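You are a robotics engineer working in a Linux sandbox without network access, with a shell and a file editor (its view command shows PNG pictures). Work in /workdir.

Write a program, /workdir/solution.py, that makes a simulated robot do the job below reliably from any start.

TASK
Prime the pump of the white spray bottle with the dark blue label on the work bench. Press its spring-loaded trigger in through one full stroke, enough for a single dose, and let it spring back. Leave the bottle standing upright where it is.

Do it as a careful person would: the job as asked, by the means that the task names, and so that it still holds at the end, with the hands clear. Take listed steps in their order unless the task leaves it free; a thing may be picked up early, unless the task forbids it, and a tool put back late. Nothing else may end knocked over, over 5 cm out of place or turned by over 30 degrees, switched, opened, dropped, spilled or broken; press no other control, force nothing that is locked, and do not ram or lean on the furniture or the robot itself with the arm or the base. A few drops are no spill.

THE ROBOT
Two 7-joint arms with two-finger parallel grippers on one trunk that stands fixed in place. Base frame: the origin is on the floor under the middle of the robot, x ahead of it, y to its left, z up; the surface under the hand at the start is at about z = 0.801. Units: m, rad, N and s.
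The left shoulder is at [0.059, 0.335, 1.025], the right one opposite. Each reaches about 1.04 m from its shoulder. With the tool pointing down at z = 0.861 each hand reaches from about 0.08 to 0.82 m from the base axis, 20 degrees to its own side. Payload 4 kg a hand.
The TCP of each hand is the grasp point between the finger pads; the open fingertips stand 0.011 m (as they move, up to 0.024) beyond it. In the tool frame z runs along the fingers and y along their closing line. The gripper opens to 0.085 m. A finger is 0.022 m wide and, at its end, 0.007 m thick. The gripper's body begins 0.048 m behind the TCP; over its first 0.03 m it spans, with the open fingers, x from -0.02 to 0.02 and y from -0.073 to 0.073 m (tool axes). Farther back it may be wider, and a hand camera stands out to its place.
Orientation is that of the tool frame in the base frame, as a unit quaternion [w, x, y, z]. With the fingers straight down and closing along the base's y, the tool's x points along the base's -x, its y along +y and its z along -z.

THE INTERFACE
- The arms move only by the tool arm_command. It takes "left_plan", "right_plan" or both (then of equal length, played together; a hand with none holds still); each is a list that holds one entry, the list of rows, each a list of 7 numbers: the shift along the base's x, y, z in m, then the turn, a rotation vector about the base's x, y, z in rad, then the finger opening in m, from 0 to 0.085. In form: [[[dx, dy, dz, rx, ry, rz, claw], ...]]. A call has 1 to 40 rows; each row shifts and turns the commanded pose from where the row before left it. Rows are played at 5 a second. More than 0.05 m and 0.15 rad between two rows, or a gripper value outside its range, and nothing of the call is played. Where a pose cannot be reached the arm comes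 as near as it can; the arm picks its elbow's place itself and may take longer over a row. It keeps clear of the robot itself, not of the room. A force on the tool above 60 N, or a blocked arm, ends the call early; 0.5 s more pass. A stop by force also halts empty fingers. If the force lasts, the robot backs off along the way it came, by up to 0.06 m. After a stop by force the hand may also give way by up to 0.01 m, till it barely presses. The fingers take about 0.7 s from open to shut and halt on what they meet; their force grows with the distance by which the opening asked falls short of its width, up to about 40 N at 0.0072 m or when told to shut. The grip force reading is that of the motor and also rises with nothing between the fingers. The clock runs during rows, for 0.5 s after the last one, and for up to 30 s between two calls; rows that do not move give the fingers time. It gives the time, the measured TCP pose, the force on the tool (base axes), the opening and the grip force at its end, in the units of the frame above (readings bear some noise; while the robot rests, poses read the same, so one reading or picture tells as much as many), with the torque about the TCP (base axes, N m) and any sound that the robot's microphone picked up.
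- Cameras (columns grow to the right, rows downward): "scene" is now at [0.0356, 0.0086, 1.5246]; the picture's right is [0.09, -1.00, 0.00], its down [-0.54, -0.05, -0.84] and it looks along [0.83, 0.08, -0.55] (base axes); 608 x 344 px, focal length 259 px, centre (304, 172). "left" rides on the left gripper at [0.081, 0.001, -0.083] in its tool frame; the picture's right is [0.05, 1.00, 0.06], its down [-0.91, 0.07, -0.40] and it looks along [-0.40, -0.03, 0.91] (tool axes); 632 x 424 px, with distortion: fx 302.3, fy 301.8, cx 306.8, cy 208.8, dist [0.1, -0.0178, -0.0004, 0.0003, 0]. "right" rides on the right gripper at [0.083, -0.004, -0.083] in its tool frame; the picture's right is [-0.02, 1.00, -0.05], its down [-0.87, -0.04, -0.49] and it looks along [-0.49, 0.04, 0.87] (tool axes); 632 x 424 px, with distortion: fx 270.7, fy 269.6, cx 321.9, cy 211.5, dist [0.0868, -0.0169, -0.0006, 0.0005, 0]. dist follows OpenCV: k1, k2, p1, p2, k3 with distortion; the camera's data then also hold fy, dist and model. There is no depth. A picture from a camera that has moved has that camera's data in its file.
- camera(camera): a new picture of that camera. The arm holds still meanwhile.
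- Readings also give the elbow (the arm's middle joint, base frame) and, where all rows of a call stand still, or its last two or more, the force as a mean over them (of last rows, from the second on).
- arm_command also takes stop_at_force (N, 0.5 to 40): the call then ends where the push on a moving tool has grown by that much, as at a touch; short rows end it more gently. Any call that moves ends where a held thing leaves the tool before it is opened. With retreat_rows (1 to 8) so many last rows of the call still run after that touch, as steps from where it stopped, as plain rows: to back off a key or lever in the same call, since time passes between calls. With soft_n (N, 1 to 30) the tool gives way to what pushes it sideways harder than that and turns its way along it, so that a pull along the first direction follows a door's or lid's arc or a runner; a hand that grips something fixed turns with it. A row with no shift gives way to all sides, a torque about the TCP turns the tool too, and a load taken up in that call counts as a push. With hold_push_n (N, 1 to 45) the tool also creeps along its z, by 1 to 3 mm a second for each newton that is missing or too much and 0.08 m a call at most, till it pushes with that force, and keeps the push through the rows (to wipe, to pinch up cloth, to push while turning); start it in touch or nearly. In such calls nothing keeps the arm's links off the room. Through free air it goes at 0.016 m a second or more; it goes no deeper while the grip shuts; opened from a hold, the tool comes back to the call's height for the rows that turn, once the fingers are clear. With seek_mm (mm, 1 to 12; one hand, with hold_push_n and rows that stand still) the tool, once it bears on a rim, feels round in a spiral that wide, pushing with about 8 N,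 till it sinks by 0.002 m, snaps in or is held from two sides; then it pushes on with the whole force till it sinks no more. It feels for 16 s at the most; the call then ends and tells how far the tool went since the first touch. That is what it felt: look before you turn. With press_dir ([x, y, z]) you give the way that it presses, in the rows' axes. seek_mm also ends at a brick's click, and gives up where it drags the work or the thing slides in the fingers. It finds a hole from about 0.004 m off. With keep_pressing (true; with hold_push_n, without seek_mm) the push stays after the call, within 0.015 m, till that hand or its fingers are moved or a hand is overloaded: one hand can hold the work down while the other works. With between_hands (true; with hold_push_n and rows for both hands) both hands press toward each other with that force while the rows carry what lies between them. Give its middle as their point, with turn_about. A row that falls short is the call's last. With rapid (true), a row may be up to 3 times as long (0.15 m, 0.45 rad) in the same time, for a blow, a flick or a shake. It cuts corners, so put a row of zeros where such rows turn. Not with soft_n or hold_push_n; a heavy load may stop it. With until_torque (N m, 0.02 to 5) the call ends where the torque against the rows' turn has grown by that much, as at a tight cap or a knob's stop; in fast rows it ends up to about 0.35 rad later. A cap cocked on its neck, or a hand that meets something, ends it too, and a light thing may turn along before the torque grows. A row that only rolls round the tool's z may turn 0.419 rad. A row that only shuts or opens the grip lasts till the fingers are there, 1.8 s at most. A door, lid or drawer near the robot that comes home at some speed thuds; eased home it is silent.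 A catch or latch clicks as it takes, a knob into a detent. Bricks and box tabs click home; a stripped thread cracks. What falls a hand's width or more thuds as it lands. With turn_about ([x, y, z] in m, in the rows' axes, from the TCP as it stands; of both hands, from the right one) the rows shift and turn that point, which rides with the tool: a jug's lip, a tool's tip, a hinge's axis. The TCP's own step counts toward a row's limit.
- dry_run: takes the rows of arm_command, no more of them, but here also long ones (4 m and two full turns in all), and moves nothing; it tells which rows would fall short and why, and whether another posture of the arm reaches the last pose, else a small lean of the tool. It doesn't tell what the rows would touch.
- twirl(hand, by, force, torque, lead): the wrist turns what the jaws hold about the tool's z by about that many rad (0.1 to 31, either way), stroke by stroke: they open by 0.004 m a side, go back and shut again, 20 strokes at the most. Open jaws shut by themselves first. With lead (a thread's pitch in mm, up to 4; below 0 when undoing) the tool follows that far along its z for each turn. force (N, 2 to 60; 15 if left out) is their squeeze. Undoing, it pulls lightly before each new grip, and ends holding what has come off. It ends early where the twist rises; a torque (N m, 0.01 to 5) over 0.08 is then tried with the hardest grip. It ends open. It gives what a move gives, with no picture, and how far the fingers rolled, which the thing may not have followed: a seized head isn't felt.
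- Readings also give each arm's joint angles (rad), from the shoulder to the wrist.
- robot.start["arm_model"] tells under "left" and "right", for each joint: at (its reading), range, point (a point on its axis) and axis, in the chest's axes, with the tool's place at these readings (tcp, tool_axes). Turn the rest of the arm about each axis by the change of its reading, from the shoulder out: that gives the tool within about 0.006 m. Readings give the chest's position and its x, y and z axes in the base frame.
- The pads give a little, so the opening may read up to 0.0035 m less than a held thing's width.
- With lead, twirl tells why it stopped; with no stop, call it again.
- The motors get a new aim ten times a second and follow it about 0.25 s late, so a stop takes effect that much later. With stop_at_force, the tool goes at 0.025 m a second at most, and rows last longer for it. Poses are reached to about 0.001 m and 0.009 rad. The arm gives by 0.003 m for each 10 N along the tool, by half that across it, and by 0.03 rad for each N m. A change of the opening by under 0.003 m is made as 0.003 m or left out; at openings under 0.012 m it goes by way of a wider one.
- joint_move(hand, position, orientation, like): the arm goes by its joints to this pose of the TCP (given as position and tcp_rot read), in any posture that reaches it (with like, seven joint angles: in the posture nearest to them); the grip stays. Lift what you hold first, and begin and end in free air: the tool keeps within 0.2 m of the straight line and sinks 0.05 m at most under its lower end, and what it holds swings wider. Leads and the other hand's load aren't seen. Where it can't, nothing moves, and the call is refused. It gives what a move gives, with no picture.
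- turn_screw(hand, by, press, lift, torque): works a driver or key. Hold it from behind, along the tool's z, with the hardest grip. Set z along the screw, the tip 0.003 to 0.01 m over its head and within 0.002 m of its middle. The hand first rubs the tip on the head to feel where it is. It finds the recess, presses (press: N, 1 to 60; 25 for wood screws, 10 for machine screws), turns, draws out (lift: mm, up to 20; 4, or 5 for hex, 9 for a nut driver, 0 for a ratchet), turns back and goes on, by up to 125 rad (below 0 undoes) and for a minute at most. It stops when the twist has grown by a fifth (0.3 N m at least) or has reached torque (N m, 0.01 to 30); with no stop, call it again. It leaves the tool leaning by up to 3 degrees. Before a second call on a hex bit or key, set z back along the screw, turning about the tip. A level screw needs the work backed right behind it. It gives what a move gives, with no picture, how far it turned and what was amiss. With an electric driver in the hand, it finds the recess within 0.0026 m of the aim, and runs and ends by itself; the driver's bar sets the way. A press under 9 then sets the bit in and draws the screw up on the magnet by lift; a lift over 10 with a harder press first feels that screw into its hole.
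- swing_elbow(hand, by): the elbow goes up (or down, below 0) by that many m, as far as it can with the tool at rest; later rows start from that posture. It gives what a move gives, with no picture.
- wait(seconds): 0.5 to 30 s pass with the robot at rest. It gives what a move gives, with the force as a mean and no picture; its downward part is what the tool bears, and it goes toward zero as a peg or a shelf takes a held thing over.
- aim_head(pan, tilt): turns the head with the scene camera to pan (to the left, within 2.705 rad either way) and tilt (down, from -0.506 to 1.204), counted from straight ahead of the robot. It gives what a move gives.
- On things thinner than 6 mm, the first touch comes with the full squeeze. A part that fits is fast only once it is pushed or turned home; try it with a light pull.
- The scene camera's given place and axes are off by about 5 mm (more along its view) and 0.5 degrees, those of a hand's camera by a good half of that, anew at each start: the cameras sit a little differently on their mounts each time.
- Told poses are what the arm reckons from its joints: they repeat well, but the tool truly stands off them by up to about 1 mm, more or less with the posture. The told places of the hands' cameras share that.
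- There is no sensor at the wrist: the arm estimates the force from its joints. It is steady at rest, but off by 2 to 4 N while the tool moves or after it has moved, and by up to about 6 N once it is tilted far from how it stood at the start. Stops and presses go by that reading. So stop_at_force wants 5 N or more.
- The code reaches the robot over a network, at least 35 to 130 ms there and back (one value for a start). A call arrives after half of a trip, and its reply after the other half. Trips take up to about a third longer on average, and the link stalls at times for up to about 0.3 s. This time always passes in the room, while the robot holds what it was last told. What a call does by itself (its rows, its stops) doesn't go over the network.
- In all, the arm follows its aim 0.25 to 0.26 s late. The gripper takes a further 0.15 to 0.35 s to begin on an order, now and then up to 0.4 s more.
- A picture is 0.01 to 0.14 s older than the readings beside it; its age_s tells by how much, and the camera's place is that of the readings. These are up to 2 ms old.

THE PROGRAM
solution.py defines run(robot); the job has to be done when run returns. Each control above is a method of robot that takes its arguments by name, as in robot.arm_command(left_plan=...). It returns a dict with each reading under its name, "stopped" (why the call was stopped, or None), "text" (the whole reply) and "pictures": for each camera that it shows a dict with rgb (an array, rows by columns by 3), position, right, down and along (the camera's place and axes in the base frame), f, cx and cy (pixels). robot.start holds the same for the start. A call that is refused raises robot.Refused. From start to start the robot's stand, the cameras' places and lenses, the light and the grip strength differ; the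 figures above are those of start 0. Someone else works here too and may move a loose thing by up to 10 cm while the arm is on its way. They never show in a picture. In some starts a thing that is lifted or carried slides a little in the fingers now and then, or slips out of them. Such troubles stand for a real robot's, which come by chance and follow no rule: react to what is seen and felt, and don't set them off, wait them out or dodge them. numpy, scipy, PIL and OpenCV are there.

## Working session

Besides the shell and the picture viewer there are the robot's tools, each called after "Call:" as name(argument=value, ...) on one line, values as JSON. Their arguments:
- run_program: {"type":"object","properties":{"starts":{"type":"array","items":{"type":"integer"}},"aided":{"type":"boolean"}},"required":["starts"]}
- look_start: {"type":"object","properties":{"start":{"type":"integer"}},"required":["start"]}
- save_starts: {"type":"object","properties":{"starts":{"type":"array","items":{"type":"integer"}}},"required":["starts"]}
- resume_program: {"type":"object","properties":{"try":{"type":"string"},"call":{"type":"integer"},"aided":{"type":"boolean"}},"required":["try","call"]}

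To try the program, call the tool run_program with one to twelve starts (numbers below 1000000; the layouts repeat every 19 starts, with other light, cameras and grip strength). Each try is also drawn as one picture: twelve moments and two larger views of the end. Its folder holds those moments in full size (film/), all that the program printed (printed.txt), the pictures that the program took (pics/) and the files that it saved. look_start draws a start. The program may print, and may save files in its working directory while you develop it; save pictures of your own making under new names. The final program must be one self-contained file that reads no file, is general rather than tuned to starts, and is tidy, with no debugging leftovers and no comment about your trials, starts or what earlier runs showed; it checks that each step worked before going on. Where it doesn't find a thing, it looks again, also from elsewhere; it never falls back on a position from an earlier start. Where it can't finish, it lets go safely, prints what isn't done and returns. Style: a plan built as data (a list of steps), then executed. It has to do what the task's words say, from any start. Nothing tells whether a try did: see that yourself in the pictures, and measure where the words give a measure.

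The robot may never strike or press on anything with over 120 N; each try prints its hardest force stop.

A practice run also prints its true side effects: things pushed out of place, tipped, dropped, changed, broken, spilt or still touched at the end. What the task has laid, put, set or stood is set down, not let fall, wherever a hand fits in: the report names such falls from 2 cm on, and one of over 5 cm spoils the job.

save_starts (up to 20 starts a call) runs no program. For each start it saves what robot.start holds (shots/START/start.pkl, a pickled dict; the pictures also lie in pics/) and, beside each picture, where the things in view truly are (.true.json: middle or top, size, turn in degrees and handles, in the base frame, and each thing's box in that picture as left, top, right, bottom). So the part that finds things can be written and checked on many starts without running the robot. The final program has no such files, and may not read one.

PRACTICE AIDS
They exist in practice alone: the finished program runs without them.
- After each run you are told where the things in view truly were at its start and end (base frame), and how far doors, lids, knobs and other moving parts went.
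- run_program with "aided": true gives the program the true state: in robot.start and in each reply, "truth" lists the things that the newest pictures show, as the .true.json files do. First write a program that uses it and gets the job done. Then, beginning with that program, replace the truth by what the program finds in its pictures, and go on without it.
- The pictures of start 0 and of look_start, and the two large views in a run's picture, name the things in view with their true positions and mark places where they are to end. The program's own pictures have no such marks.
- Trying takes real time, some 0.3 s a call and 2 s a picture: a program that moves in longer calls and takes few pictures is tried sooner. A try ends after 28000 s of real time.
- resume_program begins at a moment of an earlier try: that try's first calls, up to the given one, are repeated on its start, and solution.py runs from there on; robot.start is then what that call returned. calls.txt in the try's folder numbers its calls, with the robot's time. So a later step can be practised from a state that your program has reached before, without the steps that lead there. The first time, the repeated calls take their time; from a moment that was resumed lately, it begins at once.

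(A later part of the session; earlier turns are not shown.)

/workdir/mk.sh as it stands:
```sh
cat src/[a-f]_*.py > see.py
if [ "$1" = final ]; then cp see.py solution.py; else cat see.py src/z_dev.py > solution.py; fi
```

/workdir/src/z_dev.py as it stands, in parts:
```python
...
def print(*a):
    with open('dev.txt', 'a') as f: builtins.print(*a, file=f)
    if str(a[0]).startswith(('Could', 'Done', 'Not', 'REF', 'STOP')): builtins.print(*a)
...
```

View /workdir/v/b.png

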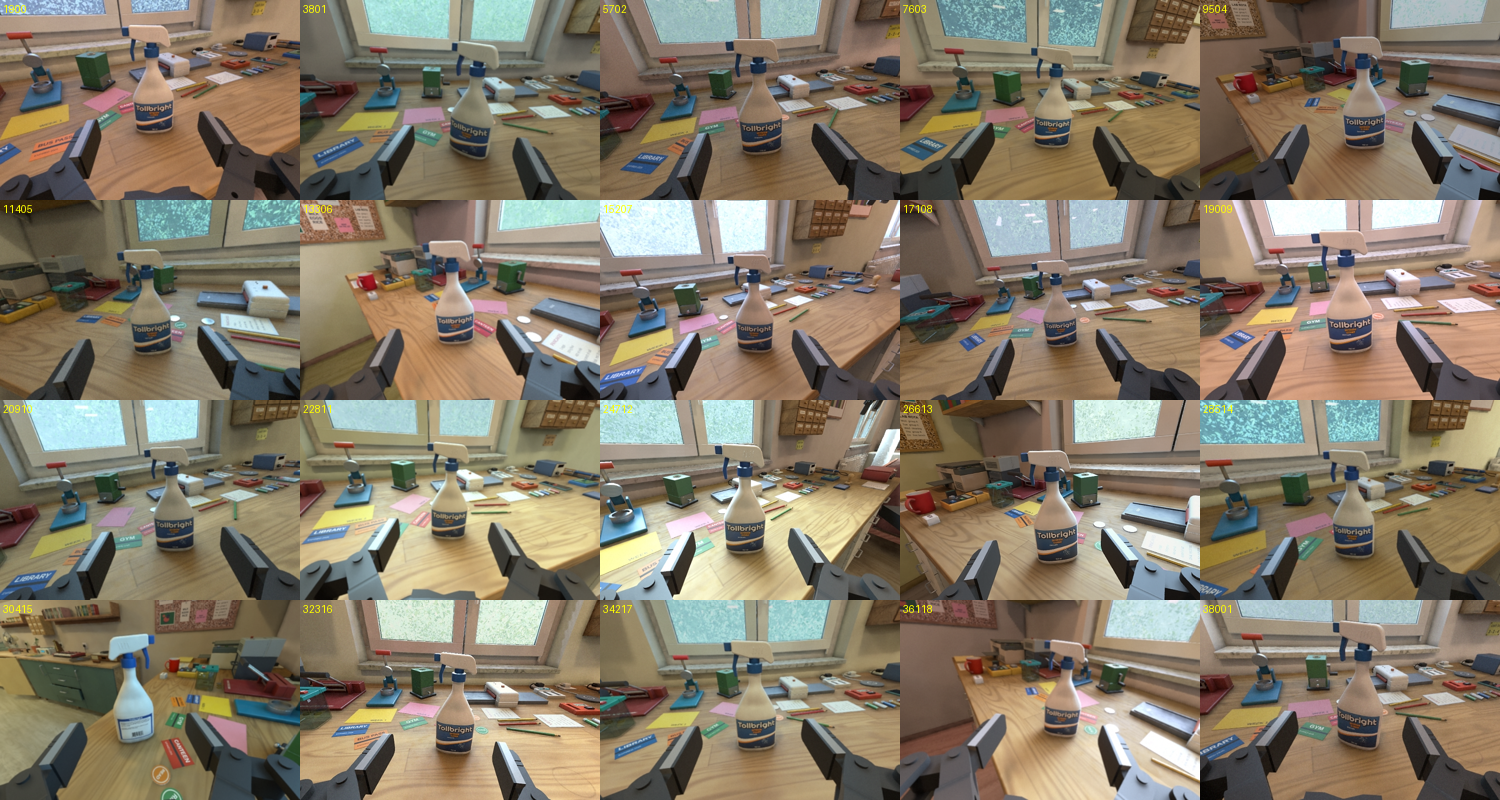

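```bash
cd /workdir && wc -l solution.py && python -c "import ast;ast.parse(open('solution.py').read());print('ok')" && grep -nE "open\(|pickle|imwrite|imread|truth|\.save\(" solution.py; ls -l solution.py
```

```text
838 solution.py
ok
-rw-r--r-- 1 agent agent 38837 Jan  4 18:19 solution.py
```

```bash
cd /workdir && stat -c '%y %n' solution.py mk.sh; md5sum solution.py; ls -lt --time-style=full-iso | head -15; echo; find . -name printed.txt -printf '%TY-%Tm-%Td %TH:%TM:%TS %p\n' | sort | tail -26; echo; find . -name 'solution*.py' -not -path './solution.py' | tail -5
```

```text
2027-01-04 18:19:43.234117968 +0000 solution.py
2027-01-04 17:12:15.263829096 +0000 mk.sh
427eed46670a0441c44cb9a2145bc17c  solution.py
total 188
drwxr-xr-x 72 agent agent  4096 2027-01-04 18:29:14.376053691 +0000 runs
-rw-r--r--  1 agent agent 38837 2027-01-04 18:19:43.234117968 +0000 solution.py
-rw-r--r--  1 agent agent 38837 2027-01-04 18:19:43.232110159 +0000 see.py
drwxr-xr-x  2 agent agent  4096 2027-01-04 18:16:06.552947454 +0000 src
-rw-r--r--  1 agent agent   505 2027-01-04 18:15:55.168024480 +0000 t8.py
-rw-r--r--  1 agent agent   537 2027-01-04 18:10:24.532012396 +0000 t7.py
drwxr-xr-x 41 agent agent  4096 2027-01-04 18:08:36.188008436 +0000 shots
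-rw-r--r--  1 agent agent  1212 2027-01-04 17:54:51.699978302 +0000 mkexp.py
-rw-r--r--  1 agent agent   468 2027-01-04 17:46:32.159501486 +0000 t6.py
-rw-r--r--  1 agent agent   343 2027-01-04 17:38:04.310848946 +0000 summ.sh
-rw-r--r--  1 agent agent  1125 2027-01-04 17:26:32.578892236 +0000 t5.py
-rw-r--r--  1 agent agent   373 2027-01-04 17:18:10.035897833 +0000 show.py
-rw-r--r--  1 agent agent   124 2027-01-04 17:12:15.263829096 +0000 mk.sh
-rw-r--r--  1 agent agent  1113 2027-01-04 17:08:54.859877541 +0000 t4.py

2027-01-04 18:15:35.0252865730 ./runs/024_start53/printed.txt
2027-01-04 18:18:16.6947331470 ./runs/025_start19/printed.txt
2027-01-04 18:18:39.7674458010 ./runs/025_start22/printed.txt
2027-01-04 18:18:42.9282194730 ./runs/025_start24/printed.txt
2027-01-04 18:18:46.4339464840 ./runs/025_start25/printed.txt
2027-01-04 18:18:58.5707216210 ./runs/025_start30/printed.txt
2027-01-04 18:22:11.3920382310 ./runs/026_start3801/printed.txt
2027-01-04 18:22:14.2040383340 ./runs/026_start7603/printed.txt
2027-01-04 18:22:24.3920387060 ./runs/026_start19009/printed.txt
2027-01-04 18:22:28.1400388430 ./runs/026_start5702/printed.txt
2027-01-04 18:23:28.5480410510 ./runs/026_start1900/printed.txt
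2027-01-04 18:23:41.7680415340 ./runs/026_start11405/printed.txt
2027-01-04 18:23:47.1920417320 ./runs/026_start17108/printed.txt
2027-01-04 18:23:55.4920420360 ./runs/026_start9504/printed.txt
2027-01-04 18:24:35.8040435090 ./runs/026_start15207/printed.txt
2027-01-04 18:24:42.4840437530 ./runs/026_start13306/printed.txt
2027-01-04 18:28:02.4520510620 ./runs/027_start24712/printed.txt
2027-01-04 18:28:03.2840510920 ./runs/027_start22811/printed.txt
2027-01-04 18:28:05.9720511910 ./runs/027_start30415/printed.txt
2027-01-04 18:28:13.7440514750 ./runs/027_start20910/printed.txt
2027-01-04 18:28:50.2880528100 ./runs/027_start28514/printed.txt
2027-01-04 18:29:16.8960537830 ./runs/027_start38001/printed.txt
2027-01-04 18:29:17.6360538100 ./runs/027_start32316/printed.txt
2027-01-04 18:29:18.0600538250 ./runs/027_start26613/printed.txt
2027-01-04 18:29:55.6040551980 ./runs/027_start36118/printed.txt
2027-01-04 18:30:20.8760561210 ./runs/027_start34217/printed.txt

./runs/025_start22/solution.py
./runs/026_start19009/solution.py
./runs/025_start24/solution.py
./runs/013_start11/solution.py
./runs/026_start1900/solution.py
```

```bash
cd /workdir && md5sum solution.py runs/026_*/solution.py runs/027_*/solution.py | awk '{print $1}' | sort | uniq -c; grep -l Done runs/026_*/printed.txt runs/027_*/printed.txt | wc -l
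```

```text
     21 427eed46670a0441c44cb9a2145bc17c
20
```

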